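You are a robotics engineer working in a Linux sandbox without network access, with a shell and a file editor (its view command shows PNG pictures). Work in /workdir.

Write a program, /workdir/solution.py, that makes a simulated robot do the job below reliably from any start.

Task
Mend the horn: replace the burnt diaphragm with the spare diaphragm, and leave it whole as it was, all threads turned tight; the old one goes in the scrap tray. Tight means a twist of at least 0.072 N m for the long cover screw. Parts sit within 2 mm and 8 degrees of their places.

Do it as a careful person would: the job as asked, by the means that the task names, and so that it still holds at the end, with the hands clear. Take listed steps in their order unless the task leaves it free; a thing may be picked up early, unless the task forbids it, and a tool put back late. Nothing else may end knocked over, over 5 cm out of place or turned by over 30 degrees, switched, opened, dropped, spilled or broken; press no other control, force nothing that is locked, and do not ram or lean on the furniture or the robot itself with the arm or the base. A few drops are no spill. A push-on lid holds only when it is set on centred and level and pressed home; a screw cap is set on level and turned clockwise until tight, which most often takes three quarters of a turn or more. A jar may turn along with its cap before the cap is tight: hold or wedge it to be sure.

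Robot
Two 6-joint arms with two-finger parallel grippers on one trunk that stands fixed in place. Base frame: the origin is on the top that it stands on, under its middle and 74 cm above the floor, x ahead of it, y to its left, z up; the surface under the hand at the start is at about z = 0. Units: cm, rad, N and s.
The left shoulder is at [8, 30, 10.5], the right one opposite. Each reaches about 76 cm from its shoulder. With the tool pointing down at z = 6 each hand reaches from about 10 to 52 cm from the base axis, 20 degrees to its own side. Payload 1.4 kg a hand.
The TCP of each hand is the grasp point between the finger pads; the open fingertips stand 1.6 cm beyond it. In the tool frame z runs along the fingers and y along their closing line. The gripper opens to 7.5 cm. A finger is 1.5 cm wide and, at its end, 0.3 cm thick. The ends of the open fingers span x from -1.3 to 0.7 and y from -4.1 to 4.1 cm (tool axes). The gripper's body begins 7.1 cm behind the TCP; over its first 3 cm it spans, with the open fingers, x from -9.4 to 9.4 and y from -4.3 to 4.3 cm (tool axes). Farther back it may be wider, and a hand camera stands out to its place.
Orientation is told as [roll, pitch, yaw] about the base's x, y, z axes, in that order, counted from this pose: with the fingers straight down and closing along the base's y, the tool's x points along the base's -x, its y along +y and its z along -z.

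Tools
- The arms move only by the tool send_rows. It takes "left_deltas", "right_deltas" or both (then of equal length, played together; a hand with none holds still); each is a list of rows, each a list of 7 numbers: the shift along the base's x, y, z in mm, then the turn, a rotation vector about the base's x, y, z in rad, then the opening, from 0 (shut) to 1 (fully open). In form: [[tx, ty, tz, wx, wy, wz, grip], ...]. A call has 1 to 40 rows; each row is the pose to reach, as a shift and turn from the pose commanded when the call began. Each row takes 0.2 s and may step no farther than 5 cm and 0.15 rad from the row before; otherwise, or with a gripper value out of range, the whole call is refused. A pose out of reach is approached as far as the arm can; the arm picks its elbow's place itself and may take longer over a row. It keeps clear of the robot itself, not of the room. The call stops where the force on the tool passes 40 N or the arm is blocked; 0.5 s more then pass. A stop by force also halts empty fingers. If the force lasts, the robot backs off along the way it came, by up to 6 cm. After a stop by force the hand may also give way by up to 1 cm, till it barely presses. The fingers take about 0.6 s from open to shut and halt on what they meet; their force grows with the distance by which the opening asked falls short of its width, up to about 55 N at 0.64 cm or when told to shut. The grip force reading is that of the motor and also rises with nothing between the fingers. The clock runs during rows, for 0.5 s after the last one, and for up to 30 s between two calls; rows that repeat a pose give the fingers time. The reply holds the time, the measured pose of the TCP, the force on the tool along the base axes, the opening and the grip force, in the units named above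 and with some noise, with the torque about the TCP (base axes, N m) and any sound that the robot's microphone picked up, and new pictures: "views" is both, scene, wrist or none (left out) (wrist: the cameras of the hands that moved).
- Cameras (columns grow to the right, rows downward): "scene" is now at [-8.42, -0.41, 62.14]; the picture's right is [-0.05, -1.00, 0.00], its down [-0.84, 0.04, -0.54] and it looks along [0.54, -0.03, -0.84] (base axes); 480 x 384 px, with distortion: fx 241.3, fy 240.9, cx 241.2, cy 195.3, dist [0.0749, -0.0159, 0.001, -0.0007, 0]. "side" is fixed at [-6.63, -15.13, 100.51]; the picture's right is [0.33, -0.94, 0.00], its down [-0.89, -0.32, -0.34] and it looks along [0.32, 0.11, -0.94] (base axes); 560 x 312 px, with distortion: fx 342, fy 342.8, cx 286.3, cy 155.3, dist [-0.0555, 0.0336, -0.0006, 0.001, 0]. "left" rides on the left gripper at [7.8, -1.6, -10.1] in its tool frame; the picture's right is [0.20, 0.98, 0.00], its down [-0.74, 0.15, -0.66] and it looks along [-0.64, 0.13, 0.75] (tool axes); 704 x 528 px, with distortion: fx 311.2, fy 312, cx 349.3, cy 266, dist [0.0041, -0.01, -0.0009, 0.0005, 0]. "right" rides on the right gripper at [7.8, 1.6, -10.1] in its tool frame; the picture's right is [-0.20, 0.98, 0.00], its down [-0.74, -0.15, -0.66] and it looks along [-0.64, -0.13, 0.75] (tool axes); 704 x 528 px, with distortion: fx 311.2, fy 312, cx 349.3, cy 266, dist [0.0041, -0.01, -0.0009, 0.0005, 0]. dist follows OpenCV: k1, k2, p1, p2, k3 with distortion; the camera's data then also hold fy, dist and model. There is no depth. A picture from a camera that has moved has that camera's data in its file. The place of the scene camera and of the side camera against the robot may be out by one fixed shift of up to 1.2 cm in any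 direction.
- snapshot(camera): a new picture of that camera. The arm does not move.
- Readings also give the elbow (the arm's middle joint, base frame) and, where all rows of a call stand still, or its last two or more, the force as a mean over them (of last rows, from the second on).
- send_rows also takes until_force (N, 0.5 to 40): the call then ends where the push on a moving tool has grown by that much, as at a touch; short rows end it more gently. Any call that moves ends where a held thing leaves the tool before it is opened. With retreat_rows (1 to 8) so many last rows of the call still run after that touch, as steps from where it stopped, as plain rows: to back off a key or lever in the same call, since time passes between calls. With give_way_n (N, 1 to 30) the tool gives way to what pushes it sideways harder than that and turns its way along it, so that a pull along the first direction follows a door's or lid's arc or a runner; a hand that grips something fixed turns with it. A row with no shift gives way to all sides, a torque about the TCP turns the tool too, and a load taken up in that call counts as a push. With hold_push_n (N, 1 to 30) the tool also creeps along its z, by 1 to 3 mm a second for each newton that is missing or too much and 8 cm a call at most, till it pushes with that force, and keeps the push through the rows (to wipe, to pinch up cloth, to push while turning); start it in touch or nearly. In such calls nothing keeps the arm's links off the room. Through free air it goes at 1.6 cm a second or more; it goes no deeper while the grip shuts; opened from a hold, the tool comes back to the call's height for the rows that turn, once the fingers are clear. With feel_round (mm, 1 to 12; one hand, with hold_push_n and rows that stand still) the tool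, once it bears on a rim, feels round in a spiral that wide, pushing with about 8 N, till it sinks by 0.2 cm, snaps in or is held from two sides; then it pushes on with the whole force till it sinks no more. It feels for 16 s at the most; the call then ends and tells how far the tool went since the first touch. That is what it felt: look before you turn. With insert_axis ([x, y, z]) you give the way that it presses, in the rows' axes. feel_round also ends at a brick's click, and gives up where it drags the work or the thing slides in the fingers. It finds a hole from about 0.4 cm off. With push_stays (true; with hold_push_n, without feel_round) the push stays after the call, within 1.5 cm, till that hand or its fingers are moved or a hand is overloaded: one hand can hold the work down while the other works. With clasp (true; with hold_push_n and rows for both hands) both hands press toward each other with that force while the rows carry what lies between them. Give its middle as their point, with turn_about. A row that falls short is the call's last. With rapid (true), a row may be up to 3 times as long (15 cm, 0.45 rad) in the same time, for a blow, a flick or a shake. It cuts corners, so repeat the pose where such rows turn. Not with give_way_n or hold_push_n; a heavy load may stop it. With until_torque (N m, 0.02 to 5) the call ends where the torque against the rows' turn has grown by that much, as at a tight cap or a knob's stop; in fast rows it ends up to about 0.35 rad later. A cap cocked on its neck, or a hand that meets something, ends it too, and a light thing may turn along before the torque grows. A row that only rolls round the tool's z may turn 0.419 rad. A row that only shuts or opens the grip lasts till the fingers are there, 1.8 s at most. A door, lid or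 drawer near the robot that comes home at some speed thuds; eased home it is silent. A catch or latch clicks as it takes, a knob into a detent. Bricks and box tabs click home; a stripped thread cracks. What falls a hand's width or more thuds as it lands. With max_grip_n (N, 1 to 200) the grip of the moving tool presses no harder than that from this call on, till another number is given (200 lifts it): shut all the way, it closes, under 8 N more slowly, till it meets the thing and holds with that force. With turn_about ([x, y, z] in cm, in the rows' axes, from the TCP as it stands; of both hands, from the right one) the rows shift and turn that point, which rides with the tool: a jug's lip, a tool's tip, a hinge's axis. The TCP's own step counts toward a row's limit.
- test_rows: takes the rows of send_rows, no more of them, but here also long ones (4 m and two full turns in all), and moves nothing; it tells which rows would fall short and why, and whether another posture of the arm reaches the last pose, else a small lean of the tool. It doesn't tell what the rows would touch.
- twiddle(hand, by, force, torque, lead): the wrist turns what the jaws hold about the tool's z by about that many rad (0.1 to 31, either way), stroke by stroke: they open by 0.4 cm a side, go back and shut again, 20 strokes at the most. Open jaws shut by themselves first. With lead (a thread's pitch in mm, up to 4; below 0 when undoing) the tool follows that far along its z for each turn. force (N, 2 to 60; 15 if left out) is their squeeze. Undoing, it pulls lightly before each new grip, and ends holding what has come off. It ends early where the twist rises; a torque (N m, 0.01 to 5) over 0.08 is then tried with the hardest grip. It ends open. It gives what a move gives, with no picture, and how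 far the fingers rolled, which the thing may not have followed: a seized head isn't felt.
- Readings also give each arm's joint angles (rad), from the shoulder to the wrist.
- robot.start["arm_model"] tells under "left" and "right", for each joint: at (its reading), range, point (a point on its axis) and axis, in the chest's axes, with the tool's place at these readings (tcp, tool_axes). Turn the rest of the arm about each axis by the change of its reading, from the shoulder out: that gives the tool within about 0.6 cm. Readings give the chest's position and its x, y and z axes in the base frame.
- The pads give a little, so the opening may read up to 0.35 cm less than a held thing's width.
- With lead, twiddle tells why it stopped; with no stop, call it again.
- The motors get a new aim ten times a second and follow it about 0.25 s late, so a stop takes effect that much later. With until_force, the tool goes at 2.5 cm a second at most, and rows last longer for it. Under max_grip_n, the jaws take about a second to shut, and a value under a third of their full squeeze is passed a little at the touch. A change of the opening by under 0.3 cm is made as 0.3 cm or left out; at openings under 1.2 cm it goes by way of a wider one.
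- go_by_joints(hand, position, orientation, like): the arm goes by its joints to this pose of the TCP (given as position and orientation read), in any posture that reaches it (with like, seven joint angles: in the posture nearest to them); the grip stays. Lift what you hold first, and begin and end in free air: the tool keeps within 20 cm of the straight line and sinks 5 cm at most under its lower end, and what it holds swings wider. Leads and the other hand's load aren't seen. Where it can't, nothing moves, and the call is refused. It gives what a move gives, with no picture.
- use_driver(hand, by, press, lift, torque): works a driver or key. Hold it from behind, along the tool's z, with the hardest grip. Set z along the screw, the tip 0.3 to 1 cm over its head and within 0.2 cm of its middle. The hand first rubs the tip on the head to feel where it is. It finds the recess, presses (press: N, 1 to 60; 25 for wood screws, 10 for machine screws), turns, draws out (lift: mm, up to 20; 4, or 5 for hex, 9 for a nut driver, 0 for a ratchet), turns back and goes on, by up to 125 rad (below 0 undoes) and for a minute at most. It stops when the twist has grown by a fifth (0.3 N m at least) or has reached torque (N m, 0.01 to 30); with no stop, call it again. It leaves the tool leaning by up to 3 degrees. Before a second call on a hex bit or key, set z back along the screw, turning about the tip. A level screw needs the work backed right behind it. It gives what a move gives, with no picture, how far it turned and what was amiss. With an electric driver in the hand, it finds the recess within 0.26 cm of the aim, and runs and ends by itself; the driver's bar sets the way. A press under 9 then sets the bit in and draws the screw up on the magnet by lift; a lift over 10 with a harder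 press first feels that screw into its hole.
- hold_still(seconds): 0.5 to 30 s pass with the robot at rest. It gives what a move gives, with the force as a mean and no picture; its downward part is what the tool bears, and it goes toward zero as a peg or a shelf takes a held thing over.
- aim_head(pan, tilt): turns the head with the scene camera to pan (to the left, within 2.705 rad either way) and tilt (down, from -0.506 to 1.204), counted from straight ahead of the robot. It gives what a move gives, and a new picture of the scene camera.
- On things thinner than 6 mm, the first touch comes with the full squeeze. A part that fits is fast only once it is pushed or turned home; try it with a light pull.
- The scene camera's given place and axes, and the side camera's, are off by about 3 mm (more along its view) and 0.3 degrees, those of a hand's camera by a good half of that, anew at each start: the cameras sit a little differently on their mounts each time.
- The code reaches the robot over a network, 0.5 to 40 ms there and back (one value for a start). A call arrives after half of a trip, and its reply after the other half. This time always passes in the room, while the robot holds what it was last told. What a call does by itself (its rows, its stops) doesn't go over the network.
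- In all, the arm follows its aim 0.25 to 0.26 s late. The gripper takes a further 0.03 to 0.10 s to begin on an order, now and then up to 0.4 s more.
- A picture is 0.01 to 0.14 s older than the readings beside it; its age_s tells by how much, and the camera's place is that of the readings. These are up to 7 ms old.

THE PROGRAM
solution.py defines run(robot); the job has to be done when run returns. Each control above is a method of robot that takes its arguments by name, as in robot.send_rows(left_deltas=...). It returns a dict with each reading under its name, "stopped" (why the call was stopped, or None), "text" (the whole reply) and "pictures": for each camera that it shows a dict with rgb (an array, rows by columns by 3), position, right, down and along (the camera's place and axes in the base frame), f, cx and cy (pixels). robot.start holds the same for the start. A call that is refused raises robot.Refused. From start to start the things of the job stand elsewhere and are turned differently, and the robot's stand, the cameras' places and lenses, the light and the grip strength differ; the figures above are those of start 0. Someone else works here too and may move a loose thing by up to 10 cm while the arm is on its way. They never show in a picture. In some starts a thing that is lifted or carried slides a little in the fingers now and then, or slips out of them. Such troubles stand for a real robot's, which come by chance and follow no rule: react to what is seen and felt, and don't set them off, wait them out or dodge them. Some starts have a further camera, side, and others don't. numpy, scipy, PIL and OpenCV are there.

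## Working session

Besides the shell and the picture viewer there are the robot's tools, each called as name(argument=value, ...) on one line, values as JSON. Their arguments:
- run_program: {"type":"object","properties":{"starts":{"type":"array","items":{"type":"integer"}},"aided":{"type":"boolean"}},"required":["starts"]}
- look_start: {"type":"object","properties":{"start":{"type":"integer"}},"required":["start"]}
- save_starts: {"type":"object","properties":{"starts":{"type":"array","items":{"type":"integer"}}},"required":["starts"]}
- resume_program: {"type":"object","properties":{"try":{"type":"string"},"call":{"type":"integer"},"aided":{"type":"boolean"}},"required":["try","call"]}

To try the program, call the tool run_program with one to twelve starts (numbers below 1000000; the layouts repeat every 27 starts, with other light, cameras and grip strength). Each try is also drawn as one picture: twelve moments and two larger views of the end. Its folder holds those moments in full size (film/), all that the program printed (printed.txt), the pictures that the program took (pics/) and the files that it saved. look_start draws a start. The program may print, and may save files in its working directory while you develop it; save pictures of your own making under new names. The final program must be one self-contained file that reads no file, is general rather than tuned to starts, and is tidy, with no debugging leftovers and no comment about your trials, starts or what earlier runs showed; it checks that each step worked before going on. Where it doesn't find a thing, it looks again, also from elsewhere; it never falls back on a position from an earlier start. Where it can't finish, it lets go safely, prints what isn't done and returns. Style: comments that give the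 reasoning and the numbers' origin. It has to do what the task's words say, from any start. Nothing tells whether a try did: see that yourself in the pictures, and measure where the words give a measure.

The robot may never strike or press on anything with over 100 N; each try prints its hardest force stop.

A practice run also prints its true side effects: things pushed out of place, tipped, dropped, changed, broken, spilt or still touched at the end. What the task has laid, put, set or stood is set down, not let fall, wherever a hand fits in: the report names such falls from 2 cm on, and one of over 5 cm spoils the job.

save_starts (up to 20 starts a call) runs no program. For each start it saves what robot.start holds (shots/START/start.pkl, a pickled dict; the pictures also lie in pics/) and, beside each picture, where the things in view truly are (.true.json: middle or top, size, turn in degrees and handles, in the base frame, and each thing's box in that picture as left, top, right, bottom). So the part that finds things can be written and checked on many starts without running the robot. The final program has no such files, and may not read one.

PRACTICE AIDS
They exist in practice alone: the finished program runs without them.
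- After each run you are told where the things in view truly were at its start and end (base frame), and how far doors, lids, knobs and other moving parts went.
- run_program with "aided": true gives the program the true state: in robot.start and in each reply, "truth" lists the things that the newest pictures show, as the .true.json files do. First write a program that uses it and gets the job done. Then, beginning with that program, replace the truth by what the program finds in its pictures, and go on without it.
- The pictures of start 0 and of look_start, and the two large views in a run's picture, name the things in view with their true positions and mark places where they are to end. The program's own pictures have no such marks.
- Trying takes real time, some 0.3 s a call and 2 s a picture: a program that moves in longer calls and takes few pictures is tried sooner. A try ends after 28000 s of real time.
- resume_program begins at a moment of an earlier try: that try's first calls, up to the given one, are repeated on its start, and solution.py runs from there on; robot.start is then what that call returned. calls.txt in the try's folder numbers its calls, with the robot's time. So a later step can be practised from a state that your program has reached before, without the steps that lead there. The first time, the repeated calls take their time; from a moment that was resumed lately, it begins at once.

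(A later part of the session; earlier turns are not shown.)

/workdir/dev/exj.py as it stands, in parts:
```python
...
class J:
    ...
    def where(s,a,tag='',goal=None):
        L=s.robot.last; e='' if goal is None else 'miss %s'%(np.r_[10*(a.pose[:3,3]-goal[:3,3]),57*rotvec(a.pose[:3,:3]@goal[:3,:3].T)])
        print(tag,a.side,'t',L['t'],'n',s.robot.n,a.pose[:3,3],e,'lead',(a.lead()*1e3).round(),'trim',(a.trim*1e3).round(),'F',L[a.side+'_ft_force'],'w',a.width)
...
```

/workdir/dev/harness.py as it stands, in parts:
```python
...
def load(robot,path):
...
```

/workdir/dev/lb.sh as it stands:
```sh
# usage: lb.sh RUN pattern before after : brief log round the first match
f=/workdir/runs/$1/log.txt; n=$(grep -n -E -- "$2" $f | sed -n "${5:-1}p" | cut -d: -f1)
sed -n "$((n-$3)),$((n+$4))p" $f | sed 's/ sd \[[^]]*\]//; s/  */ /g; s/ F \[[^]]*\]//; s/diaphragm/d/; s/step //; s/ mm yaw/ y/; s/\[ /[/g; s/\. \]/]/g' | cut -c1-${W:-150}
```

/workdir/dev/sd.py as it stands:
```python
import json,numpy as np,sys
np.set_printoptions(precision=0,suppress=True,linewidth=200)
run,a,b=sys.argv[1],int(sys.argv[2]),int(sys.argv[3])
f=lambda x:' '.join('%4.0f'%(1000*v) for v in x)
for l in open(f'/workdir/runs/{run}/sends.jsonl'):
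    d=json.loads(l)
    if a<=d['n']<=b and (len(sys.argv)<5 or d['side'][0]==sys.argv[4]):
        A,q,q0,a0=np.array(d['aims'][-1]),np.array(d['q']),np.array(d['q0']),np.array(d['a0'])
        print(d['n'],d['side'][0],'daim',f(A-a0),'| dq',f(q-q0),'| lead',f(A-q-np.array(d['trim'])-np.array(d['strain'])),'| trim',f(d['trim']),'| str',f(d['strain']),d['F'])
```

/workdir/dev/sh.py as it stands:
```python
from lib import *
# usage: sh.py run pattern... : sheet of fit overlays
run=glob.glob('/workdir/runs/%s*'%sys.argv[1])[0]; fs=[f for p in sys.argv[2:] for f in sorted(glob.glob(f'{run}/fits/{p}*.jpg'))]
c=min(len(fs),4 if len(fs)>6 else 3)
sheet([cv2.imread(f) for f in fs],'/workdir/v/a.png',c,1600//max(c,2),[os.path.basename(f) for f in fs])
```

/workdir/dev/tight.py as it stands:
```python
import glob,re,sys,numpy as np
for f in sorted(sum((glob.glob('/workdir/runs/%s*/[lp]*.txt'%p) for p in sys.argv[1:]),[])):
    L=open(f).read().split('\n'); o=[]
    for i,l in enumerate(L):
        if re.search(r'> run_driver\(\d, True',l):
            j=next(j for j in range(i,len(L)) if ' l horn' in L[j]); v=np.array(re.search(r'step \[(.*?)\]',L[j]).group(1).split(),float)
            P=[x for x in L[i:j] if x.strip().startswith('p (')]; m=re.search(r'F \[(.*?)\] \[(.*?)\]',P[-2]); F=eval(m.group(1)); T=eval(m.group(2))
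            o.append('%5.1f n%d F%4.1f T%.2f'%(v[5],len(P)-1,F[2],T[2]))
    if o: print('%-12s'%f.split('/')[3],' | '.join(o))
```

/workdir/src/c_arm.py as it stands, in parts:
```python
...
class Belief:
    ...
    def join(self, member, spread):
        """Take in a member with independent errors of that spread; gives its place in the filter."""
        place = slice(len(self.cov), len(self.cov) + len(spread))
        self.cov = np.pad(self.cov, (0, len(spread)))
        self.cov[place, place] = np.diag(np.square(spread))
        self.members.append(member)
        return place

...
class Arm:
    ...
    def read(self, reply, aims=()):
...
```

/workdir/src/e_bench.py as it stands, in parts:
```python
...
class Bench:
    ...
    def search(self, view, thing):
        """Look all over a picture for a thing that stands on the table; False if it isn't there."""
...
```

```bash
cd /workdir; for r in 60 63 65; do echo "--- $r"; grep -n -B1 -- "< seat False" runs/064_start$r/log.txt | cut -c1-140; done; python dev/tight.py 064 | cut -c1-200; W=140 bash dev/lb.sh 064_start60 "=== STEP 11" 0 125
```

```text
--- 60
316-  = sits(spare diaphragm) False [-0.7  0.2  0.8  2.1  0.8  0.5]
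317: < seat False
--
354-  = sits(spare diaphragm) False [-0.9  0.4  1.1  2.1  0.5  1.8]
355: < seat False
--- 63
282-  = sits(spare diaphragm) False [ 0.2 -0.8  0.9  1.8  1.9  2.8]
283: < seat False
--- 65
351-  = sits(cover) False [ 3.5  0.4  2.  -0.2  2.7 -1.7]
352: < seat False
064_start48    0.0 n7 F11.1 T0.07 |  -0.0 n7 F10.9 T0.09 |  -0.1 n7 F10.0 T0.06
064_start57   -0.1 n7 F 9.4 T0.12 |  -0.1 n7 F10.4 T0.09 |  -0.1 n6 F 9.4 T0.03
064_start59   -0.0 n7 F11.0 T0.07 |  -0.1 n7 F10.7 T0.08 |  -0.2 n7 F10.5 T0.05
064_start60   -5.2 n7 F11.6 T0.09 |  -0.1 n7 F 9.9 T0.06
064_start63   -0.1 n7 F 9.3 T0.15 |  -0.0 n7 F 8.8 T0.11 |  -1.9 n7 F 9.9 T0.11
064_start65   -0.1 n6 F 9.7 T0.15 |  -0.0 n7 F11.6 T0.14 |  -0.1 n7 F11.0 T0.11
064_start72   -0.1 n7 F 9.2 T0.13 |  -0.1 n7 F 9.7 T0.16 |  -0.2 n7 F 9.5 T0.17
064_start77   -2.2 n7 F10.9 T0.12 |  -0.1 n7 F10.9 T0.05 |  -5.7 n7 F12.2 T0.03
=== STEP 11 tighten the cover screws call 477 t 835.8 real 1598
> inspect(horn, left) #477 t836
 . 479 l horn 0.99/191 [-0.9 -0.4 -1.6 0.2 0. -0.1] ERR [8.1 -4. -0.4] y -1 tilt 0
> drive(2, True) #480 t842
 > aim_driver(2, 11.45, [0. 0.]) #480 t842
 . 482 r driver 0.96/101 [1. -0.1 0. -0.1 -0.4 -0.1] ERR [8.4 -2.5 0.5] mm tilt [0.6 -0.1]
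 . 484 l horn 0.98/214 [0. -1.3 1.8 -0.2 -0.2 -0.1] ERR [8.1 -4. -0.4] y -1 tilt 0
 . 484 l driver 1.00/77 [-0.5 -1.4 0.3 -0.2 0.4 -0] ERR [8.7 -4. 0.7] mm tilt [0.9 0.3]
 . 487 l horn 1.00/209 [-0.6 -0. -1.5 0.1 0.2 0] ERR [8.2 -4. -0.4] y -1 tilt 0
 . 487 l driver 0.96/86 [-0. -0.3 -0.1 -0.2 -0.3 -0.1] ERR [8.2 -3.8 0.7] mm tilt [0.7 -0]
 = right.settle([37.03 -13.64 27.24], (0.05,0.05,0.25), 0.03, [13.13 -0.01 8.73]) False at [36.88 -13.4 27.23] w 4.18 calls 10
 . 498 l horn 1.00/209 [0. -0.1 -0.1 -0. 0.1 0] ERR [8.2 -4. -0.4] y -1 tilt 0
 . 498 l driver 0.96/85 [0.1 -0.2 0.1 -0. -0.1 -0.1] ERR [7.8 -4. 0.9] mm tilt [0.3 0.2]
 = right.settle([37.03 -13.64 27.24], (0.05,0.05,0.25), 0.03, [13.12 -0.02 8.73]) True at [36.96 -13.51 27.27] w 4.18 calls 1
 . 500 l horn 0.99/208 [0. -0. -0. -0. 0. 0.] ERR [8.2 -4. -0.4] y -1 tilt 0
 . 500 l driver 0.96/84 [-0.2 0.2 -0.1 0. -0. -0.1] ERR [7.9 -4.7 1.1] mm tilt [0.2 0.4]
 < aim_driver True
 > sink_tip(2) #500 t870
 = right.dip(-1.12, [13.12 -0.02 8.74]) 0.19 at [37.32 -13.32 26.65] w 4.18 calls 3
 p (2, 4, 4) tip [0.06 -0.04 10.93] [0.0, -0.08, 0.01]
 . 505 l horn 0.99/208 [0. -0. -0. -0. 0. 0.] ERR [8.3 -3.9 -0.4] y -1 tilt 0
 . 505 l driver 0.90/85 [-0.4 0.1 -0.3 0.1 0.1 -0.1] ERR [7.9 -4.3 0.3] mm tilt [0.3 0]
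 = on_screw(2, 0.25, 10.45, 11.35) True [0.02 -0.04 10.9 ]
 > run_driver(2, True) #505 t875
 p (7, 7) tip [0.01 -0.05 10.93] [-0.01, -0.03, 0.06]
 p (10, 10) tip [0.01 -0.06 10.94] [0.02, -0.15, 0.05]
 p (13, 13) tip [-0.01 -0.05 10.87] [-0.03, -0.03, 0.0]
 p (17, 17) tip [-0.19 -0.14 10.71] [-0.05, -0.04, 0.1]
 p (17, 17) tip [-0.24 -0.15 10.59] [0.05, -0.18, 0.03]
 p (17, 17) tip [-0.2 -0.14 10.4 ] [-0.09, 0.03, 0.01]
 ## 512 heard: click
 p (17, 17) tip [-0.49 0.08 10.39] [-0.04, -0.06, 0.09]
 p (13, 10, 7, 5, 5) tip [-0.3 0.29 10.42] [-0.06, 0.05, -0.01]
 .M 514 l horn 0.99/205 [-0.3 0.5 -0.1 -0. -0. -5.2] ERR [8.1 -4.2 -0.4] y -1 tilt 0
 . 514 l driver 0.92/87 [-0.6 -0.1 -0.1 0.2 0.3 -0.1] ERR [8.2 -3.3 0.4] mm tilt [0.3 -0.1]
 = on_screw(2, 0.45, 10.50, 10.90) True [-0.03 -0.03 10.4 ]
 < run_driver True
 p (3, 0, 0) tip [-0.02 -0.02 10.35] [-0.08, -0.03, -0.01]
 = right.dip(1.95, [13.13 -0.01 8.73]) -0.35 at [36.19 -13.65 28.44] w 4.18 calls 3
> drive(0, True) #518 t890
 > aim_driver(0, 11.45, [0. 0.]) #518 t890
 . 520 r driver 0.97/102 [-0.2 -0.1 0.4 -0. 0.1 -0] ERR [10.2 -5.6 -0.6] mm tilt [0.3 -0.1]
 . 522 l horn 0.99/208 [0.9 0.6 -0. -0.1 -0. 0.1] ERR [8.4 -3.3 -0.5] y -1 tilt 0
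 . 522 l driver 0.91/63 [0. 0.5 1.4 -0. -0.1 0.1] ERR [9.8 -4.8 0.7] mm tilt [0.2 -0.2]
 . 525 l horn 1.00/204 [0.2 0.9 0.3 0.1 -0.1 -0.1] ERR [8. -3.6 -0.5] y -1 tilt 0
 . 525 l driver 0.95/79 [0.2 0.7 -1.3 -0.2 0.5 0.3] ERR [8.3 -4.8 0.2] mm tilt [0.4 -0.2]
 = right.settle([43.15 -10.46 27.15], (0.05,0.05,0.25), 0.03, [13.14 -0.03 8.65]) True at [43.09 -10.38 27.15] w 4.18 calls 7
 . 533 l horn 1.00/203 [-0.1 0. 0.1 0.1 -0. -0.1] ERR [7.5 -4.1 -0.4] y -1 tilt 0
 . 533 l driver 0.95/77 [-0.1 -0.3 -0. -0. 0.1 0.1] ERR [8.8 -4.7 0.2] mm tilt [0.4 -0.1]
 < aim_driver True
 > sink_tip(0) #533 t911
 = right.dip(-1.09, [13.15 -0.03 8.65]) 0.25 at [43.35 -10.17 26.5 ] w 4.18 calls 3
 p (2, 4, 4) tip [0.02 -0.02 10.93] [-0.04, -0.02, 0.0]
 . 538 l horn 1.00/203 [-0. 0. 0.1 0. -0. -0] ERR [7.4 -4.1 -0.4] y -1 tilt 0
 . 538 l driver 0.93/77 [-0.4 -0.6 -0.6 -0.1 0.2 0.1] ERR [7.7 -5.1 -0.6] mm tilt [0.7 0.5]
 = on_screw(0, 0.25, 10.45, 11.35) True [0.02 -0.09 10.87]
 > run_driver(0, True) #538 t917
 p (7, 7) tip [-0.02 -0.13 10.86] [0.01, -0.11, 0.03]
 p (10, 10) tip [-0.03 -0.14 10.88] [0.0, -0.12, 0.05]
 p (13, 13) tip [-0.02 -0.11 10.86] [-0.04, -0.15, 0.0]
 p (17, 17) tip [-0.24 -0.22 10.69] [-0.02, 0.04, 0.02]
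 p (17, 17) tip [-0.23 -0.22 10.53] [-0.07, -0.07, 0.02]
 p (17, 17) tip [-0.25 -0.22 10.39] [0.12, 0.1, 0.45]
 ## 545 heard: click
 p (17, 17) tip [-0.26 -0.18 10.38] [-0.02, -0.22, 0.06]
 p (13, 10, 7, 5, 5) tip [-0.05 0.01 10.39] [-0.02, 0.07, 0.02]
 . 547 l horn 1.00/202 [-0.1 0.1 -0. 0. -0. -0.1] ERR [7.3 -4.1 -0.4] y -1 tilt 0
 . 547 l driver 0.91/70 [0.1 -1.7 0. -0.1 0. -0.1] ERR [8.8 -5.5 -0.3] mm tilt [0.7 0.4]
 = on_screw(0, 0.45, 10.50, 10.90) True [0.05 -0.12 10.39]
 < run_driver True
 p (3, 0, 0) tip [-0.49 0.13 10.36] [-0.02, 0.14, 0.22]
 = right.dip(1.94, [13.15 -0.03 8.64]) -0.22 at [42.3 -10.28 28.35] w 4.18 calls 3
> drive(1, True) #551 t931
 > aim_driver(1, 11.45, [0. 0.]) #551 t931
 . 553 r driver 0.98/103 [-0. -0.1 0.2 0. -0.1 -0.1] ERR [9.7 -5.5 0.5] mm tilt [0.2 0.2]
 .M 555 l horn 0.60/145 [0.5 25.5 -1.4 0.2 0.2 -5.3] ERR [7.5 -7.3 -0.6] y 27 tilt 0
 . 555 l driver 0.97/69 [-1.9 -0.7 -0.2 -0. 0. -0.2] ERR [9.5 -5.9 0.3] mm tilt [0.2 0.2]
 . 558 l horn 0.70/149 [-0.3 0.1 -0.1 0.1 0. 0.2] ERR [8.6 -6.3 -0.6] y 28 tilt 0
 . 558 l driver 0.94/77 [-0.3 1.1 0.5 -0.2 -0.3 0.1] ERR [10.5 -4.7 0.5] mm tilt [0.1 0.2]
 = right.settle([38.07 -3.65 27.14], (0.05,0.05,0.25), 0.03, [13.13 -0.04 8.63]) True at [38.03 -3.55 27.14] w 4.18 calls 4
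 . 563 l horn 0.70/149 [-0. 0.1 -0. 0. 0.1 0.1] ERR [9.2 -6.3 -0.6] y 28 tilt 0
 . 563 l driver 0.96/85 [-0. -0.1 -0. -0. -0.1 -0.1] ERR [10.6 -4.6 0.4] mm tilt [0.4 0.2]
 < aim_driver True
 > sink_tip(1) #563 t951
 = right.dip(-1.10, [13.12 -0.04 8.64]) -0.06 at [38.41 -3.21 26.03] w 4.18 calls 2
 p (2, 4, 4) tip [-0.38 -0.36 10.06] [-0.03, -0.04, -0.01]
 . 567 l horn 0.70/149 [-0. 0.1 0. 0. 0. 0.1] ERR [9.4 -6.2 -0.6] y 28 tilt 0
 . 567 l driver 0.89/78 [-0.3 0.3 -0.6 0. 0.2 0] ERR [9.8 -5. 0.9] mm tilt [0.3 0.2]
 = on_screw(1, 0.25, 10.45, 11.35) False [-0.42 -0.37 10]
 p (3, 0, 0) tip [-0.22 -0.1 10.13] [0.0, -0.02, -0.01]
 = right.dip(2.17, [13.13 -0.04 8.64]) 0.12 at [37.62 -3.85 27.84] w 4.18 calls 3
 > aim_driver(1, 11.45, [0.2 0.2]) #571 t962
 . 573 r driver 0.98/95 [0.4 -0.2 0. -0. -0.1 -0.1] ERR [11.1 -5.5 0.2] mm tilt [0.2 0.2]
 . 575 l horn 0.64/140 [0.1 -0.1 0.2 -0. -0. 0] ERR [9.3 -6.2 -0.6] y 28 tilt 0
 . 575 l driver 0.98/82 [-0.5 1. 1. 0. 0. 0.1] ERR [10.1 -5. 1.1] mm tilt [0.3 0.2]
 . 578 l horn 0.65/137 [-0.6 -0.5 -0.2 0. 0. -0] ERR [9.2 -6.2 -0.6] y 28 tilt 0
 . 578 l driver 0.98/92 [-0.2 -0.7 0.1 -0.1 0.3 0] ERR [9. -4.9 1.4] mm tilt [0.3 0.4]
 = right.settle([38.29 -3.49 27.13], (0.05,0.05,0.25), 0.03, [13.14 -0.05 8.61]) True at [38.32 -3.42 27.18] w 4.18 calls 4
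 . 583 l horn 0.65/136 [-0. 0. -0. 0. 0. 0.] ERR [9.2 -6.2 -0.6] y 28 tilt 0
 . 583 l driver 1.00/92 [0.1 -0.3 -0. 0. 0. -0.1] ERR [9.6 -4.8 0.9] mm tilt [0.2 0.3]
 < aim_driver True
 > sink_tip(1) #583 t980
 = right.dip(-1.16, [13.14 -0.04 8.61]) -0.06 at [38.77 -3.12 26] w 4.18 calls 3
 p (2, 4, 4) tip [-0.15 -0.25 10.1 ] [-0.09, 0.08, -0.02]
 . 588 l horn 0.65/136 [-0. 0. -0. 0. 0. 0.] ERR [9.2 -6.2 -0.6] y 28 tilt 0
 . 588 l driver 1.00/89 [0.3 -0.2 -0.1 0. 0. -0.1] ERR [9.7 -5.3 1.8] mm tilt [0. 0.4]
 = on_screw(1, 0.25, 10.45, 11.35) False [-0.12 -0.24 10.1 ]
 p (3, 0, 0) tip [0.16 0.07 10.25] [0.01, -0.01, -0.03]
 = right.dip(2.05, [13.14 -0.04 8.61]) -0.08 at [37.98 -3.78 28.18] w 4.18 calls 3
 > aim_driver(1, 11.45, [0.19 0.2 ]) #592 t991
 . 594 r driver 0.97/102 [0.4 0. -0. 0. -0.1 -0] ERR [9.7 -4.5 1.1] mm tilt [0.3 0.3]
 . 595 l horn 0.65/136 [-0. 0. -0. 0. 0. 0.] ERR [9.2 -6.3 -0.6] y 28 tilt 0
 . 595 l driver 0.96/89 [-0.7 -0.6 0.5 -0. 0.3 -0.1] ERR [9.4 -5.5 1.6] mm tilt [0.5 0.5]
 . 598 l horn 0.63/141 [0.4 0.4 -0.3 0.1 -0.1 -0] ERR [9. -6.2 -0.6] y 28 tilt 0
 . 598 l driver 1.00/87 [-0.2 -0.2 -0.6 -0.2 -0.1 -0] ERR [9.8 -5.6 1] mm tilt [0.6 0.2]
 = right.settle([38.26 -3.49 27.14], (0.05,0.05,0.25), 0.03, [13.16 -0.05 8.6 ]) True at [38.37 -3.39 27.2 ] w 4.18 calls 2
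 . 601 l horn 0.63/141 [0. -0. 0. 0. 0. -0.1] ERR [9. -6.2 -0.6] y 28 tilt 0
 . 601 l driver 0.98/84 [-0. 0.1 0. -0.1 -0.1 -0] ERR [9.7 -6.1 1] mm tilt [0.3 0.3]
 < aim_driver True
 > sink_tip(1) #601 t1005
 = right.dip(-1.17, [13.15 -0.05 8.6 ]) 0.01 at [38.72 -3.09 26.02] w 4.18 calls 3
 p (2, 4, 4) tip [-0.16 -0.22 10.12] [-0.08, 0.06, 0.0]
 . 606 l horn 0.63/141 [-0. 0. 0. 0. 0. -0.] ERR [9.1 -6.2 -0.6] y 28 tilt 0
 . 606 l driver 0.93/74 [-0. -0.3 -0.8 -0.1 0.1 -0.1] ERR [9.5 -6.1 1.3] mm tilt [0.1 0.4]
 = on_screw(1, 0.25, 10.45, 11.35) False [-0.14 -0.24 10.05]
 p (3, 0, 0) tip [0.01 -0.08 10.1 ] [-0.02, -0.02, 0.01]
```

```bash
cd /workdir; python dev/sd.py 064_start60 536 552 r | cut -c1-210; grep -n -A22 "run_driver(0, True) #538" runs/064_start60/log.txt | grep " p (" | cut -c1-150; cat dev/tight.py
```

```text
536 r daim   -0   12    1   -0   -1   -0 | dq    0    6   -6    5   -3    0 | lead   -0   28    8   -5    0   -1 | trim    1    2   -3   -3   -1    2 | str   -0  -15  -16  -50    0   -1 [-5.6, -2.6, -1.9]
537 r daim    0   -9   12   69   -2    4 | dq    0   -0   -0    3    2   -1 | lead   -0    0    0   -2   -2    1 | trim    1    2   -3   -3   -1    2 | str   -0    4    4   14   -2    3 [-1.8, -1.2, -0.1]
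539 r daim    0   15   15   48   -2    2 | dq    0    1    1    3    0   -0 | lead   -0   -0   -0   -4   -3    0 | trim    1    2   -3   -3   -1    2 | str    0   19   19   61   -4    5 [-1.1, -0.7, 1.6]
540 r daim    0   15   15   48   -2    2 | dq    0    1   -0    2   -1   -1 | lead   -0   -1   -0   -5   -2    2 | trim    1    2   -3   -3   -1    2 | str    0   34   34  107   -5    8 [0.3, -1.8, 3.0]
541 r daim    0   15   15   48   -2    2 | dq    0    3   -0    1   -1   -0 | lead   -0   -4    1   -3   -0    2 | trim    1    2   -3   -3   -1    2 | str   -0   48   49  153   -7   10 [1.6, 0.4, 7.7]
542 r daim    0   20   20   64   -2    3 | dq    1    5   -2   10    3    3 | lead   -1   -8    4   -5   -3   -1 | trim    1    2   -3   -3   -1    2 | str   -0   67   68  208  -10   13 [-0.2, -0.7, 10.9]
543 r daim    0    0    0    0    0    0 | dq    0    3    2   -2    1    2 | lead   -1  -12    2   -2   -4   -2 | trim    1    2   -3   -3   -1    2 | str    0   67   68  206  -10   13 [-0.5, 0.4, 10.3]
544 r daim    0    0    0    0    0    0 | dq    0    2    2   -1   -2   -2 | lead   -1  -13    0    1   -2   -0 | trim    1    2   -3   -3   -1    2 | str    0   67   68  205  -10   13 [2.2, -0.3, 11.0]
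545 r daim    0    0    0    0    0    0 | dq    0    0    0   -0   -8   -9 | lead   -1  -13   -0    1    6    8 | trim    1    2   -3   -3   -1    2 | str    0   67   68  205   -9   13 [1.0, 0.2, 9.9]
546 r daim    0  -59  -60 -192   -2  -23 | dq    0   -4   -0  -14   -1    1 | lead   -1  -11   -2    0   -2   -6 | trim    1    2   -3   -3   -1    2 | str    0    9    9   28   -2    3 [-1.0, 0.4, 1.0]
548 r daim    0  -25  -25  -80    3   -5 | dq    0   -4   -2    9  -28  -12 | lead   -1   -6    0  -11   27    5 | trim    1    2   -3   -3   -1    2 | str   -0  -15  -16  -49   -0   -1 [-0.7, -1.7, -4.2]
549 r daim    3  -43   -0   11  -27   -5 | dq    0  -33    6   -3   -4   -2 | lead    2  -17   -6    4    4    2 | trim    1    2   -3   -3   -1    2 | str    0  -15  -16  -51   -1   -1 [0.4, -0.3, -4.5]
550 r daim   -0  -11   -6    1    4    2 | dq    0   -9  -10    6    3    2 | lead    1  -19   -2   -0    5    2 | trim    1    2   -3   -3   -1    2 | str   -0  -15  -16  -52   -1   -1 [0.6, -0.2, -6.3]
551 r daim    0   -7   10   -7   -3   -2 | dq    0  -13    2   -5   -0    0 | lead    2  -14    6   -1    3   -1 | trim    1    2   -3   -3   -1    2 | str   -0  -15  -16  -53   -0   -1 [1.5, 0.5, -1.8]
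552 r daim  166  -51   32   56   34   35 | dq  164  -54   30   50   36   32 | lead    4  -11    7    3    0    2 | trim    1    2   -3   -3   -1    2 | str   -0  -14  -16  -51    0   -1 [1.0, 0.0, -2.3]
533-  p (7, 7) tip [-0.02 -0.13 10.86] F [-1.1, -0.7, 1.6] [0.01, -0.11, 0.03]
534-  p (10, 10) tip [-0.03 -0.14 10.88] F [0.3, -1.8, 3.0] [0.0, -0.12, 0.05]
535-  p (13, 13) tip [-0.02 -0.11 10.86] F [1.6, 0.4, 7.7] [-0.04, -0.15, 0.0]
536-  p (17, 17) tip [-0.24 -0.22 10.69] F [-0.2, -0.7, 10.9] [-0.02, 0.04, 0.02]
537-  p (17, 17) tip [-0.23 -0.22 10.53] F [-0.5, 0.4, 10.3] [-0.07, -0.07, 0.02]
538-  p (17, 17) tip [-0.25 -0.22 10.39] F [2.2, -0.3, 11.0] [0.12, 0.1, 0.45]
540-  p (17, 17) tip [-0.26 -0.18 10.38] F [1.0, 0.2, 9.9] [-0.02, -0.22, 0.06]
541-  p (13, 10, 7, 5, 5) tip [-0.05  0.01 10.39] F [-1.0, 0.4, 1.0] [-0.02, 0.07, 0.02]
546- p (3, 0, 0) tip [-0.49  0.13 10.36] F [-0.7, -1.7, -4.2] [-0.02, 0.14, 0.22]
import glob,re,sys,numpy as np
for f in sorted(sum((glob.glob('/workdir/runs/%s*/[lp]*.txt'%p) for p in sys.argv[1:]),[])):
    L=open(f).read().split('\n'); o=[]
    for i,l in enumerate(L):
        if re.search(r'> run_driver\(\d, True',l):
            j=next(j for j in range(i,len(L)) if ' l horn' in L[j]); v=np.array(re.search(r'step \[(.*?)\]',L[j]).group(1).split(),float)
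            P=[x for x in L[i:j] if x.strip().startswith('p (')]; m=re.search(r'F \[(.*?)\] \[(.*?)\]',P[-2]); F=eval(m.group(1)); T=eval(m.group(2))
            o.append('%5.1f n%d F%4.1f T%.2f'%(v[5],len(P)-1,F[2],T[2]))
    if o: print('%-12s'%f.split('/')[3],' | '.join(o))
```

```bash
cd /workdir/dev; cat > shaft.py <<'E'
import glob,pickle,sys,os
for run in sys.argv[1:]:
  for r in sorted(glob.glob('/workdir/runs/%s*'%run)):
    last=None; out=[]
    L=open(r+'/log.txt').read() if os.path.exists(r+'/log.txt') else ''
    import re
    m=re.search(r'=== STEP 11 .* call (\d+)',L)
    if not m: continue
    clicks=[int(x) for x in re.findall(r'## (\d+) heard: click',L)]
    for f in sorted(glob.glob(r+'/fits/*driver.pkl'),key=lambda f:int(os.path.basename(f).split('_')[0])):
        n=int(os.path.basename(f).split('_')[0])
        if n<int(m.group(1)): continue
        d=pickle.load(open(f,'rb')); T={t['name']:t for t in d['truth'] or []}
        s=next((t for k,t in T.items() if 'shaft' in k),None)
        if not s: continue
        if last is None and not out and run==sys.argv[1] and 0: print(s)
        a=[v for k,v in s.items() if k in('turned','angle','at','turned_to','value','now')]
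        if not a: print(s); raise SystemExit
        a=a[0]
        if last is not None and abs(a-last)>3: out.append('%d:%+.0f%s'%(n,a-last,'c' if any(ln<c<=n for c in clicks) else ''))
        last=a; ln=n
    print(os.path.basename(r),' '.join(out))
E
python shaft.py 064 062
```

```text
064_start48 369:-1941c 396:-1959c 426:-1972c
064_start57 391:-105 400:-1886c 427:-1981c 446:-43 454:-1898c
064_start59 412:-80 421:-1836c 448:-1966c 479:-1919c
064_start60 514:-1966c 547:-1967c 553:-36
064_start63 450:-138 459:-1770c 478:-86 487:-1914c 514:-1940c
064_start65 425:-1942c 453:-1938c 482:-1984c
064_start72 523:-87 532:-1909c 562:-1952c 591:-1956c
064_start77 496:-1991c 526:-1935c 583:-1954c
062_start24 430:-25 438:-1896c 457:-38 466:-1918c 487:-45 495:-1872c
062_start25 446:-1978c 481:-1986c 501:-60 510:-1902c
062_start40 393:-1937c 420:-1910c 449:-1969c
062_start41 396:-72 404:-1862c 431:-1960c 460:-1963c
062_start42 428:-1948c 457:-1963c 497:-1990c
062_start43 447:-1951c 475:-1988c 511:-1952c
062_start7 404:-1954c 443:-1956c 472:-1976c
062_start8 424:-83 433:-1900c 463:-1949c 483:-81 492:-1876c
```

```bash
cd /workdir; W=150 bash dev/lb.sh 064_start63 "=== STEP 2 " 0 24; W=150 bash dev/lb.sh 064_start63 "=== STEP 12" 0 22; tail -8 runs/064_start63/log.txt | cut -c1-170
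```

```text
=== STEP 2 take the driver call 48 t 116.0 real 148
> inspect(tool block, right) #48 t116
 . 51 r tool block 0.95/72 [-0.9 -2.3 -2.3 -0.1 0.6 -1.4] ERR [3. -3. -0.] y -1 tilt 0
. 53 r tool block 0.97/37 [1. -2.5 1.8 -0.3 -0.2 -0.4] ERR [3. -2.7 -0] y -1 tilt 0
. 53 r driver 0.94/175 [1.2 -0.2 -0.5 -0.4 0.2 0.2] ERR [5.3 -3.7 -0.1] mm tilt [-0.2 0.1]
. 55 r tool block 1.00/36 [-0.4 1.7 -0.2 0.1 0.1 0.1] ERR [5. 0.7 -0] y -0 tilt 0
. 55 r driver 0.94/184 [-0.2 0.3 -0.1 -0.1 0.1 -0.1] ERR [6.3 0. -0.2] mm tilt [-0.1 0.2]
.w 57 r tool block 0.97/32 [1.8 0.6 2.8 0. -0.4 0.1] ERR [5.3 1.5 -0] y -0 tilt 0
. 57 r driver 0.94/166 [-1.2 0.1 -0.1 -0. -0. -0.1] ERR [6.1 0.4 -0.2] mm tilt [-0. 0.2]
= right.settle([26.7 -42.66 16.38], (0.15,0.15,0.15), 0.02) True at [26.7 -42.69 16.4 ] w 7.49 calls 1
= right.grip(0) None at [26.72 -42.67 16.35] w 4.19 calls 2
. 61 r driver 0.92/106 [-0.1 -0. -0.3 0. 0.1 -0.2] ERR [6. 0.4 -0.4] mm tilt [-0. 0.1]
. 61 r tool block 1.00/29 [-0.1 0.2 -0.1 0. 0.1 -0] ERR [5.2 1.6 0] y 0 tilt 0
. 66 r driver 0.95/101 [0.1 0. -0.1 0. -0. 0] ERR [7.1 0.8 0.9] mm tilt [0. 0.2]
=== STEP 3 undo the cover screws call 66 t 150.5 real 198
> inspect(horn, left) #66 t150
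 . 68 l horn 1.00/104 [-0.8 -1.5 0. -0.1 -0.1 -0.1] ERR [-0.9 5.8 -0.5] y 1 tilt 0
> drive(2, False) #69 t162
 > aim_driver(2, 11.45, [0. 0.]) #69 t162
 . 71 r driver 0.98/111 [0.5 0.1 -0. 0. -0.2 0] ERR [2. 8.6 1.1] mm tilt [0.1 -0.8]
 . 73 l horn 0.99/213 [4.5 -0.1 4.2 -0.3 -0.2 0.6] ERR [-0.9 5.6 -0.5] y 1 tilt 0
 . 73 l driver 1.00/81 [-3.6 -0.8 -2.2 0. 0.6 -0.2] ERR [-0.1 6. -0.9] mm tilt [0.6 -0.4]
 . 76 l horn 0.91/201 [3.2 3.9 -4.2 0.8 -0. 0.7] ERR [-0.9 5.9 -0.5] y 1 tilt 0
 . 76 l driver 0.97/99 [-0.4 0.3 0.7 -0.7 -0.3 0.4] ERR [-0.1 4.8 0.1] mm tilt [0.5 -0.3]
 = right.settle([26.16 -12.68 27.27], (0.05,0.05,0.25), 0.03, [13.29 -0. 8.58]) True at [26.18 -12.49 27.17] w 4.16 calls 2
=== STEP 12 put the driver back call 518 t 851.0 real 1673
> inspect(tool block, right) #518 t851
 . 521 r tool block 1.00/59 [-6.2 -1. -2.8 -0.2 0.9 0.4] ERR [7.2 -0.9 0] y 0 tilt 0
.M 522 r driver 0.83/103 [7. 1.4 -8.1 0.4 -1.6 1.3] ERR [-3.8 7.2 1.3] mm tilt [3.7 -2.6]
= right.settle([25.38 -42.22 24.73], (0.10,0.10,0.25), 0.03, [13.32 0.12 10.59]) True at [25.57 -42.39 24.79] w 4.16 calls 5
= right.dip(-2.18, [13.32 0.12 10.59]) 0.16 at [27.56 -43.71 23.97] w 4.16 calls 3
= right.dip(0.84, [13.32 0.12 10.59]) 0.02 at [27.19 -43.51 24.88] w 4.16 calls 1
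= right.settle([25.78 -42.23 24.73], (0.10,0.10,0.25), 0.03, [13.32 0.12 10.59]) True at [25.75 -42.38 24.66] w 4.16 calls 3
= right.dip(-2.05, [13.32 0.12 10.59]) 0.12 at [27.66 -43.62 23.96] w 4.16 calls 3
= right.dip(0.86, [13.32 0.12 10.59]) 0.01 at [27.22 -43.39 24.83] w 4.16 calls 1
= right.settle([25.57 -41.89 24.73], (0.10,0.10,0.25), 0.03, [13.32 0.12 10.59]) True at [25.49 -42.12 24.97] w 4.16 calls 2
= right.dip(-2.36, [13.32 0.12 10.59]) 0.06 at [27.61 -43.63 23.9 ] w 4.16 calls 3
= right.dip(0.91, [13.32 0.12 10.59]) -0.08 at [27.16 -43.34 24.97] w 4.16 calls 2
= right.settle([25.16 -41.87 24.73], (0.10,0.10,0.25), 0.03, [13.32 0.12 10.59]) True at [25.22 -42.19 24.92] w 4.16 calls 2
= right.dip(-2.31, [13.32 0.12 10.59]) 0.10 at [27.3 -43.58 23.96] w 4.16 calls 3
= right.dip(0.85, [13.32 0.12 10.59]) -0.14 at [26.8 -43.21 25] w 4.16 calls 3
= right.settle([24.98 -42.2 24.73], (0.10,0.10,0.25), 0.03, [13.32 0.12 10.59]) True at [24.99 -42.24 24.62] w 4.16 calls 2
= right.dip(-2.01, [13.32 0.12 10.59]) -0.06 at [26.97 -43.53 23.89] w 4.16 calls 3
= right.dip(0.92, [13.32 0.12 10.59]) -0.20 at [26.45 -43.12 25.05] w 4.16 calls 3
= right.settle([25.19 -42.55 24.73], (0.10,0.10,0.25), 0.03, [13.32 0.12 10.59]) True at [25.23 -42.46 24.8 ] w 4.16 calls 2
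= right.dip(-2.19, [13.32 0.12 10.59]) -0.00 at [27.38 -43.81 23.94] w 4.16 calls 3
= right.dip(0.88, [13.32 0.12 10.59]) -0.06 at [26.97 -43.31 24.88] w 4.16 calls 3
= right.settle([25.59 -42.56 24.73], (0.10,0.10,0.25), 0.03, [13.32 0.12 10.59]) True at [25.71 -42.71 24.96] w 4.16 calls 1
= right.settle([ 25.8  -42.91  24.73], (0.10,0.10,0.25), 0.03, [13.32  0.12 10.59]) True at [ 25.95 -42.92  24.78] w 4.16 F [0.1, -0.7, -2.1] calls 2
= right.dip(-2.16, [13.32  0.12 10.59]) 0.08 at [ 27.91 -44.2   23.95] w 4.16 F [-1.1, 1.4, 2.1] calls 3
= right.dip(0.87, [13.32  0.12 10.59]) 0.06 at [ 27.5  -43.91  24.75] w 4.16 F [0.2, 0.1, -3.8] calls 3
= right.settle([ 26.09 -42.63  24.73], (0.10,0.10,0.25), 0.03, [13.32  0.12 10.59]) True at [ 26.31 -42.91  24.89] w 4.16 F [-0.7, -1.3, -4.4] calls 1
= right.dip(-2.27, [13.32  0.12 10.59]) 0.04 at [ 28.32 -44.19  23.97] w 4.16 F [-1.1, 0.8, 1.9] calls 3
= right.dip(0.84, [13.32  0.12 10.59]) -0.03 at [ 27.88 -43.84  24.81] w 4.16 F [-1.3, -2.5, -4.0] calls 2
FAILED put the driver back GiveUp('the hole in the tool block was not found')
['main_', 'return_driver']
```

```bash
cd /workdir; grep -E " (r|l) driver|right.settle|click|heard" runs/064_start63/log.txt | awk '{print}' | sed 's/ sd \[[^]]*\]//; s/  */ /g; s/ F \[[^]]*\]//; s/step //' | awk '/ 4[6-9][0-9] | 5[0-2][0-9] /{p=1} p' | head -34 | cut -c1-140; cd dev; python sh.py 064_start63 057_driver 497_driver 522_driver 521_tool 2>&1 | tail -2; ls ../runs/064_start63/fits | grep -E "^(49|5)" | tr '\n' ' '
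```

```text
 . 465 r driver 0.99/110 [ 1.4 -0. -0. 0. -0.6 -0. ] ERR [ 0.6 7.5 -0.1] mm tilt [-0.1 -0.4]
 . 467 l driver 1.00/73 [-1.8 0.4 0.5 0.1 0.4 0. ] ERR [-1.2 6.6 0.3] mm tilt [ 0.3 -0.2]
 . 470 l driver 0.96/75 [ 0.9 0.5 -0.7 0.1 0. 0.1] ERR [-1.5 7.9 -0.8] mm tilt [ 0.2 -0.2]
 = right.settle([32.2 -8.96 27.64], (0.05,0.05,0.25), 0.03, [13.06 -0.02 9.61]) True at [32.12 -9.08 27.84] w 4.16 calls 2
 . 473 l driver 1.00/79 [ 0.3 -0.1 -0.1 0.1 -0. -0. ] ERR [-1.9 7.9 -0.9] mm tilt [ 0.2 -0.5]
 . 478 l driver 1.00/76 [-0. -0.4 -0.2 0.1 -0. -0. ] ERR [-1.9 7.4 -1.2] mm tilt [ 0.5 -0.5]
 ## 485 heard: click
 . 487 l driver 1.00/75 [ 0.5 -1.3 0.5 -0. -0.1 -0.1] ERR [ 0.5 6.6 -0.7] mm tilt [ 0.2 -0.5]
 . 493 r driver 0.99/110 [ 0.8 -0.2 0.1 -0.1 -0.3 -0.1] ERR [-1.3 7.1 0.8] mm tilt [ 0. -0.9]
 . 495 l driver 1.00/72 [-1.2 -0.5 -0.6 0.1 0.8 -0.1] ERR [-1.7 5.7 0.3] mm tilt [ 0.5 -0.4]
 . 498 l driver 0.95/94 [-0. 0.5 0.2 -0.1 -0. 0.2] ERR [-1.7 5.9 -0.3] mm tilt [ 0.5 -0.1]
 = right.settle([25.9 -5.43 27.68], (0.05,0.05,0.25), 0.03, [13.07 -0.03 9.59]) True at [25.98 -5.24 27.49] w 4.16 calls 1
 . 500 l driver 0.97/98 [-0.1 -0. 0.1 -0. -0. 0.1] ERR [-1.8 6.1 0.1] mm tilt [0.4 0.2]
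 . 505 l driver 0.98/89 [-0. 0.4 0.1 0. 0. 0.1] ERR [-1.7 6. -0.1] mm tilt [0.6 0.1]
 ## 512 heard: click
 . 514 l driver 0.97/100 [ 0.1 -0.5 -0.2 0.2 0.2 0. ] ERR [-2.3 6.2 -0.1] mm tilt [0.5 0.2]
.M 522 r driver 0.83/103 [ 7. 1.4 -8.1 0.4 -1.6 1.3] ERR [-3.8 7.2 1.3] mm tilt [ 3.7 -2.6]
= right.settle([ 25.38 -42.22 24.73], (0.10,0.10,0.25), 0.03, [13.32 0.12 10.59]) True at [ 25.57 -42.39 24.79] w 4.16 calls 5
= right.settle([ 25.78 -42.23 24.73], (0.10,0.10,0.25), 0.03, [13.32 0.12 10.59]) True at [ 25.75 -42.38 24.66] w 4.16 calls 3
= right.settle([ 25.57 -41.89 24.73], (0.10,0.10,0.25), 0.03, [13.32 0.12 10.59]) True at [ 25.49 -42.12 24.97] w 4.16 calls 2
= right.settle([ 25.16 -41.87 24.73], (0.10,0.10,0.25), 0.03, [13.32 0.12 10.59]) True at [ 25.22 -42.19 24.92] w 4.16 calls 2
= right.settle([ 24.98 -42.2 24.73], (0.10,0.10,0.25), 0.03, [13.32 0.12 10.59]) True at [ 24.99 -42.24 24.62] w 4.16 calls 2
= right.settle([ 25.19 -42.55 24.73], (0.10,0.10,0.25), 0.03, [13.32 0.12 10.59]) True at [ 25.23 -42.46 24.8 ] w 4.16 calls 2
= right.settle([ 25.59 -42.56 24.73], (0.10,0.10,0.25), 0.03, [13.32 0.12 10.59]) True at [ 25.71 -42.71 24.96] w 4.16 calls 1
= right.settle([ 26.18 -42.24 24.73], (0.10,0.10,0.25), 0.03, [13.32 0.12 10.59]) True at [ 26.13 -42.46 24.89] w 4.16 calls 2
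= right.settle([ 26.06 -41.85 24.73], (0.10,0.10,0.25), 0.03, [13.32 0.12 10.59]) True at [ 26.03 -42.26 24.94] w 4.16 calls 2
= right.settle([ 25.76 -41.56 24.73], (0.10,0.10,0.25), 0.03, [13.32 0.12 10.59]) True at [ 25.53 -41.81 24.64] w 4.16 calls 3
= right.settle([ 25.35 -41.44 24.73], (0.10,0.10,0.25), 0.03, [13.32 0.12 10.59]) True at [ 25.13 -41.57 24.75] w 4.16 calls 4
= right.settle([ 24.95 -41.53 24.73], (0.10,0.10,0.25), 0.03, [13.32 0.12 10.59]) True at [ 24.81 -41.58 24.86] w 4.16 calls 2
= right.settle([ 24.67 -41.8 24.73], (0.10,0.10,0.25), 0.03, [13.32 0.12 10.59]) True at [ 24.71 -41.86 24.85] w 4.16 calls 2
= right.settle([ 24.57 -42.19 24.73], (0.10,0.10,0.25), 0.03, [13.32 0.12 10.59]) True at [ 24.81 -42.17 24.84] w 4.16 calls 2
= right.settle([ 24.69 -42.59 24.73], (0.10,0.10,0.25), 0.03, [13.32 0.12 10.59]) True at [ 24.83 -42.34 24.89] w 4.16 calls 2
= right.settle([ 25. -42.88 24.73], (0.10,0.10,0.25), 0.03, [13.32 0.12 10.59]) True at [ 25.12 -42.72 24.76] w 4.16 calls 2
= right.settle([ 25.4 -43. 24.73], (0.10,0.10,0.25), 0.03, [13.32 0.12 10.59]) True at [ 25.5 -42.84 24.77] w 4.16 calls 2
493_driver.jpg 493_driver.pkl 495_driver.jpg 495_driver.pkl 495_horn.jpg 495_horn.pkl 498_driver.jpg 498_driver.pkl 498_horn.jpg 498_horn.pkl 500_driver.jpg 500_driver.pkl 500_horn.jpg 500_horn.pkl 505_driver.jpg 505_driver.pkl 505_horn.jpg 505_horn.pkl 514_driver.jpg 514_driver.pkl 514_horn.jpg 514_horn.pkl 521_tool.jpg 521_tool.pkl 522_driver.jpg 522_driver.pkl 
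```

View /workdir/v/a.png

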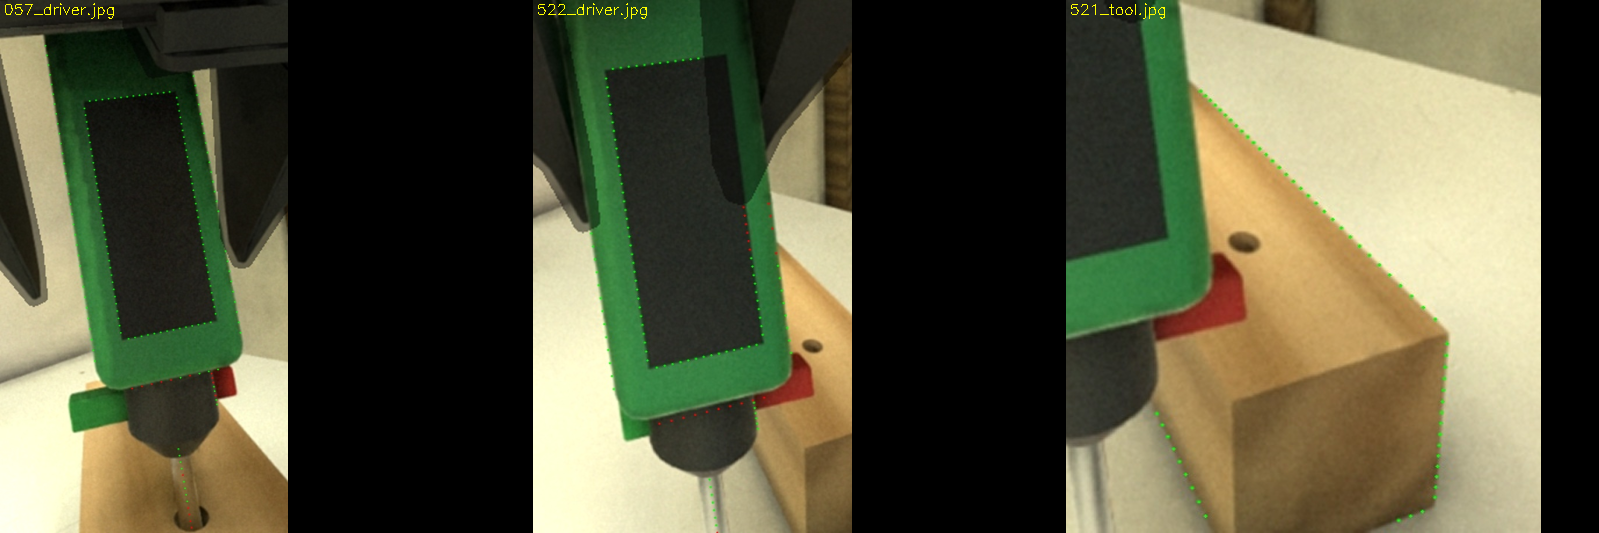

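```bash
cd /workdir; python - <<'E'
import glob,re,numpy as np
for f in sorted(glob.glob('runs/0[4-6]*/log.txt')):
    v=[np.array(m.split(),float) for m in re.findall(r'right.settle\(.*?\), 0.0\d, \[(.*?)\]\)',open(f).read())]
    if len(v)>3:
        v=np.array(v); d=np.diff(v[:,2]); j=[(int(i),round(float(d[i]),2)) for i in np.where(abs(d)>.3)[0]]
        if j: print(f.split('/')[1],len(v),v[0],v[-1],j)
E
ls runs | grep -c -E "^0(4[6-9]|5|6)"; echo; W=150 bash dev/lb.sh 064_start55 "=== STEP 2 " 0 14; grep -n "search(view, tool" runs/064_start55/log.txt | cut -c1-150; cat runs/064_start55/printed.txt | head -5; ls shots | tr '\n' ' '
```

```text
053_start11 7 [13.43  0.04  8.54] [13.43  0.02  9.21] [(5, 0.82)]
053_start15 8 [13.19 -0.07  8.56] [13.09 -0.05  8.94] [(4, 0.46)]
054_start12 10 [13.36  0.02  8.48] [13.17  0.02 10.27] [(2, 1.16), (5, 0.82)]
057_start24 7 [ 1.333e+01 -1.000e-02  8.750e+00] [13.15 -0.08  9.46] [(2, 0.76)]
062_start25 10 [13.13 -0.07  8.65] [12.89 -0.05  9.75] [(3, 0.96)]
062_start7 8 [13.19 -0.    8.72] [ 1.297e+01 -1.000e-02  9.770e+00] [(6, 1.02)]
064_start56 5 [13.37  0.04  8.57] [1.331e+01 1.000e-02 9.110e+00] [(2, 0.58)]
064_start63 27 [13.29 -0.    8.58] [13.32  0.12 10.59] [(2, 0.97), (7, 1.0)]
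064_start72 9 [13.37 -0.09  8.67] [ 1.334e+01 -1.000e-02  9.290e+00] [(7, 0.64)]
61

=== STEP 2 take the driver call 48 t 105.4 real 147
> inspect(tool block, right) #48 t105
 . 51 r tool block 0.99/134 [8.4 -12.4 -0.2 -0.9 0. 1.5] ERR [-15.4 -4.2 0] y -0 tilt 0
. 53 r tool block 0.95/42 [5.2 -15.6 1. -1. -0.4 -1.7] ERR [-17.9 -13.6 0] y -2 tilt 0
X 53 r driver 0.25/60 [0.4 -1.9 -0.6 -2.4 0.4 5.5] ERR [-14.3 -12.7 0] mm tilt [-1.6 -0.5]
> inspect(tool block, right) #54 t133
 . 56 r tool block 0.99/131 [-0.7 2.4 0.4 -0.2 -0. 0.2] ERR [-17.8 -15.5 0] y -2 tilt 0
. 58 r tool block 0.88/36 [0.2 -3.1 -0.7 -0.3 0.1 -0.4] ERR [-18.1 -16.3 0] y -2 tilt 0
X 58 r driver 0.23/56 [0. -1.4 -0.3 -2. 0.7 6.6] ERR [-14.3 -15. 0.1] mm tilt [-1.6 -0.4]
> inspect(tool block, right) #59 t153
 . 61 r tool block 0.98/128 [0.9 1.9 0.4 -0. -0.2 0.2] ERR [-18.2 -17.3 0] y -3 tilt 0
. 63 r tool block 0.84/36 [-0.2 -0.5 -0.2 -0.1 0.1 -0] ERR [-18.3 -17.5 0] y -3 tilt 0
X 63 r driver 0.24/58 [0.2 -1.1 -0.4 -2. 0.5 7.8] ERR [-14.3 -16. 0.1] mm tilt [-1.6 -0.4]
FAILED take the driver GiveUp('the driver could not be gripped')
['main_', 'take_driver']
8:= search(view, tool block) False 
16: = search(view, tool block) False 
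18: = search(view, tool block) True [ 37.88 -38.35   0.  ] yaw -39 ERR [-17.2   5.5   0. ] mm yaw -2 tilt 0
[end] -0.3
FAILED take the driver GiveUp('the driver could not be gripped')
['main_', 'take_driver']
X 3 M 0 pick False 0 seat False 0 sink 0 run_driver 0 hunt 1
0 1 10 11 12 13 14 15 16 17 18 19 2 20 21 22 23 24 25 26 27 28 29 3 30 31 32 33 34 35 36 37 38 39 4 5 6 7 8 9 
```

save_starts(starts=[55,82,109,136,56,83,110,58,85,112,63,90,117,44,45,46,47,49,50,51])

```text
shots/55: start.pkl, pics/000_scene.true.json, pics/000_right.true.json, pics/000_left.true.json, pics/000_side.true.json
shots/82: start.pkl, pics/000_scene.true.json, pics/000_right.true.json, pics/000_left.true.json, pics/000_side.true.json
shots/109: start.pkl, pics/000_scene.true.json, pics/000_right.true.json, pics/000_left.true.json, pics/000_side.true.json
shots/136: start.pkl, pics/000_scene.true.json, pics/000_right.true.json, pics/000_left.true.json, pics/000_side.true.json
shots/56: start.pkl, pics/000_scene.true.json, pics/000_right.true.json, pics/000_left.true.json, pics/000_side.true.json
shots/83: start.pkl, pics/000_scene.true.json, pics/000_right.true.json, pics/000_left.true.json, pics/000_side.true.json
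shots/110: start.pkl, pics/000_scene.true.json, pics/000_right.true.json, pics/000_left.true.json, pics/000_side.true.json
shots/58: start.pkl, pics/000_scene.true.json, pics/000_right.true.json, pics/000_left.true.json, pics/000_side.true.json
shots/85: start.pkl, pics/000_scene.true.json, pics/000_right.true.json, pics/000_left.true.json, pics/000_side.true.json
shots/112: start.pkl, pics/000_scene.true.json, pics/000_right.true.json, pics/000_left.true.json, pics/000_side.true.json
shots/63: start.pkl, pics/000_scene.true.json, pics/000_right.true.json, pics/000_left.true.json, pics/000_side.true.json
shots/90: start.pkl, pics/000_scene.true.json, pics/000_right.true.json, pics/000_left.true.json, pics/000_side.true.json
shots/117: start.pkl, pics/000_scene.true.json, pics/000_right.true.json, pics/000_left.true.json, pics/000_side.true.json
shots/44: start.pkl, pics/000_scene.true.json, pics/000_right.true.json, pics/000_left.true.json, pics/000_side.true.json
shots/45: start.pkl, pics/000_scene.true.json, pics/000_right.true.json, pics/000_left.true.json, pics/000_side.true.json
shots/46: start.pkl, pics/000_scene.true.json, pics/000_right.true.json, pics/000_left.true.json, pics/000_side.true.json
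shots/47: start.pkl, pics/000_scene.true.json, pics/000_right.true.json, pics/000_left.true.json, pics/000_side.true.json
shots/49: start.pkl, pics/000_scene.true.json, pics/000_right.true.json, pics/000_left.true.json, pics/000_side.true.json
shots/50: start.pkl, pics/000_scene.true.json, pics/000_right.true.json, pics/000_left.true.json, pics/000_side.true.json
shots/51: start.pkl, pics/000_scene.true.json, pics/000_right.true.json, pics/000_left.true.json, pics/000_side.true.json
```

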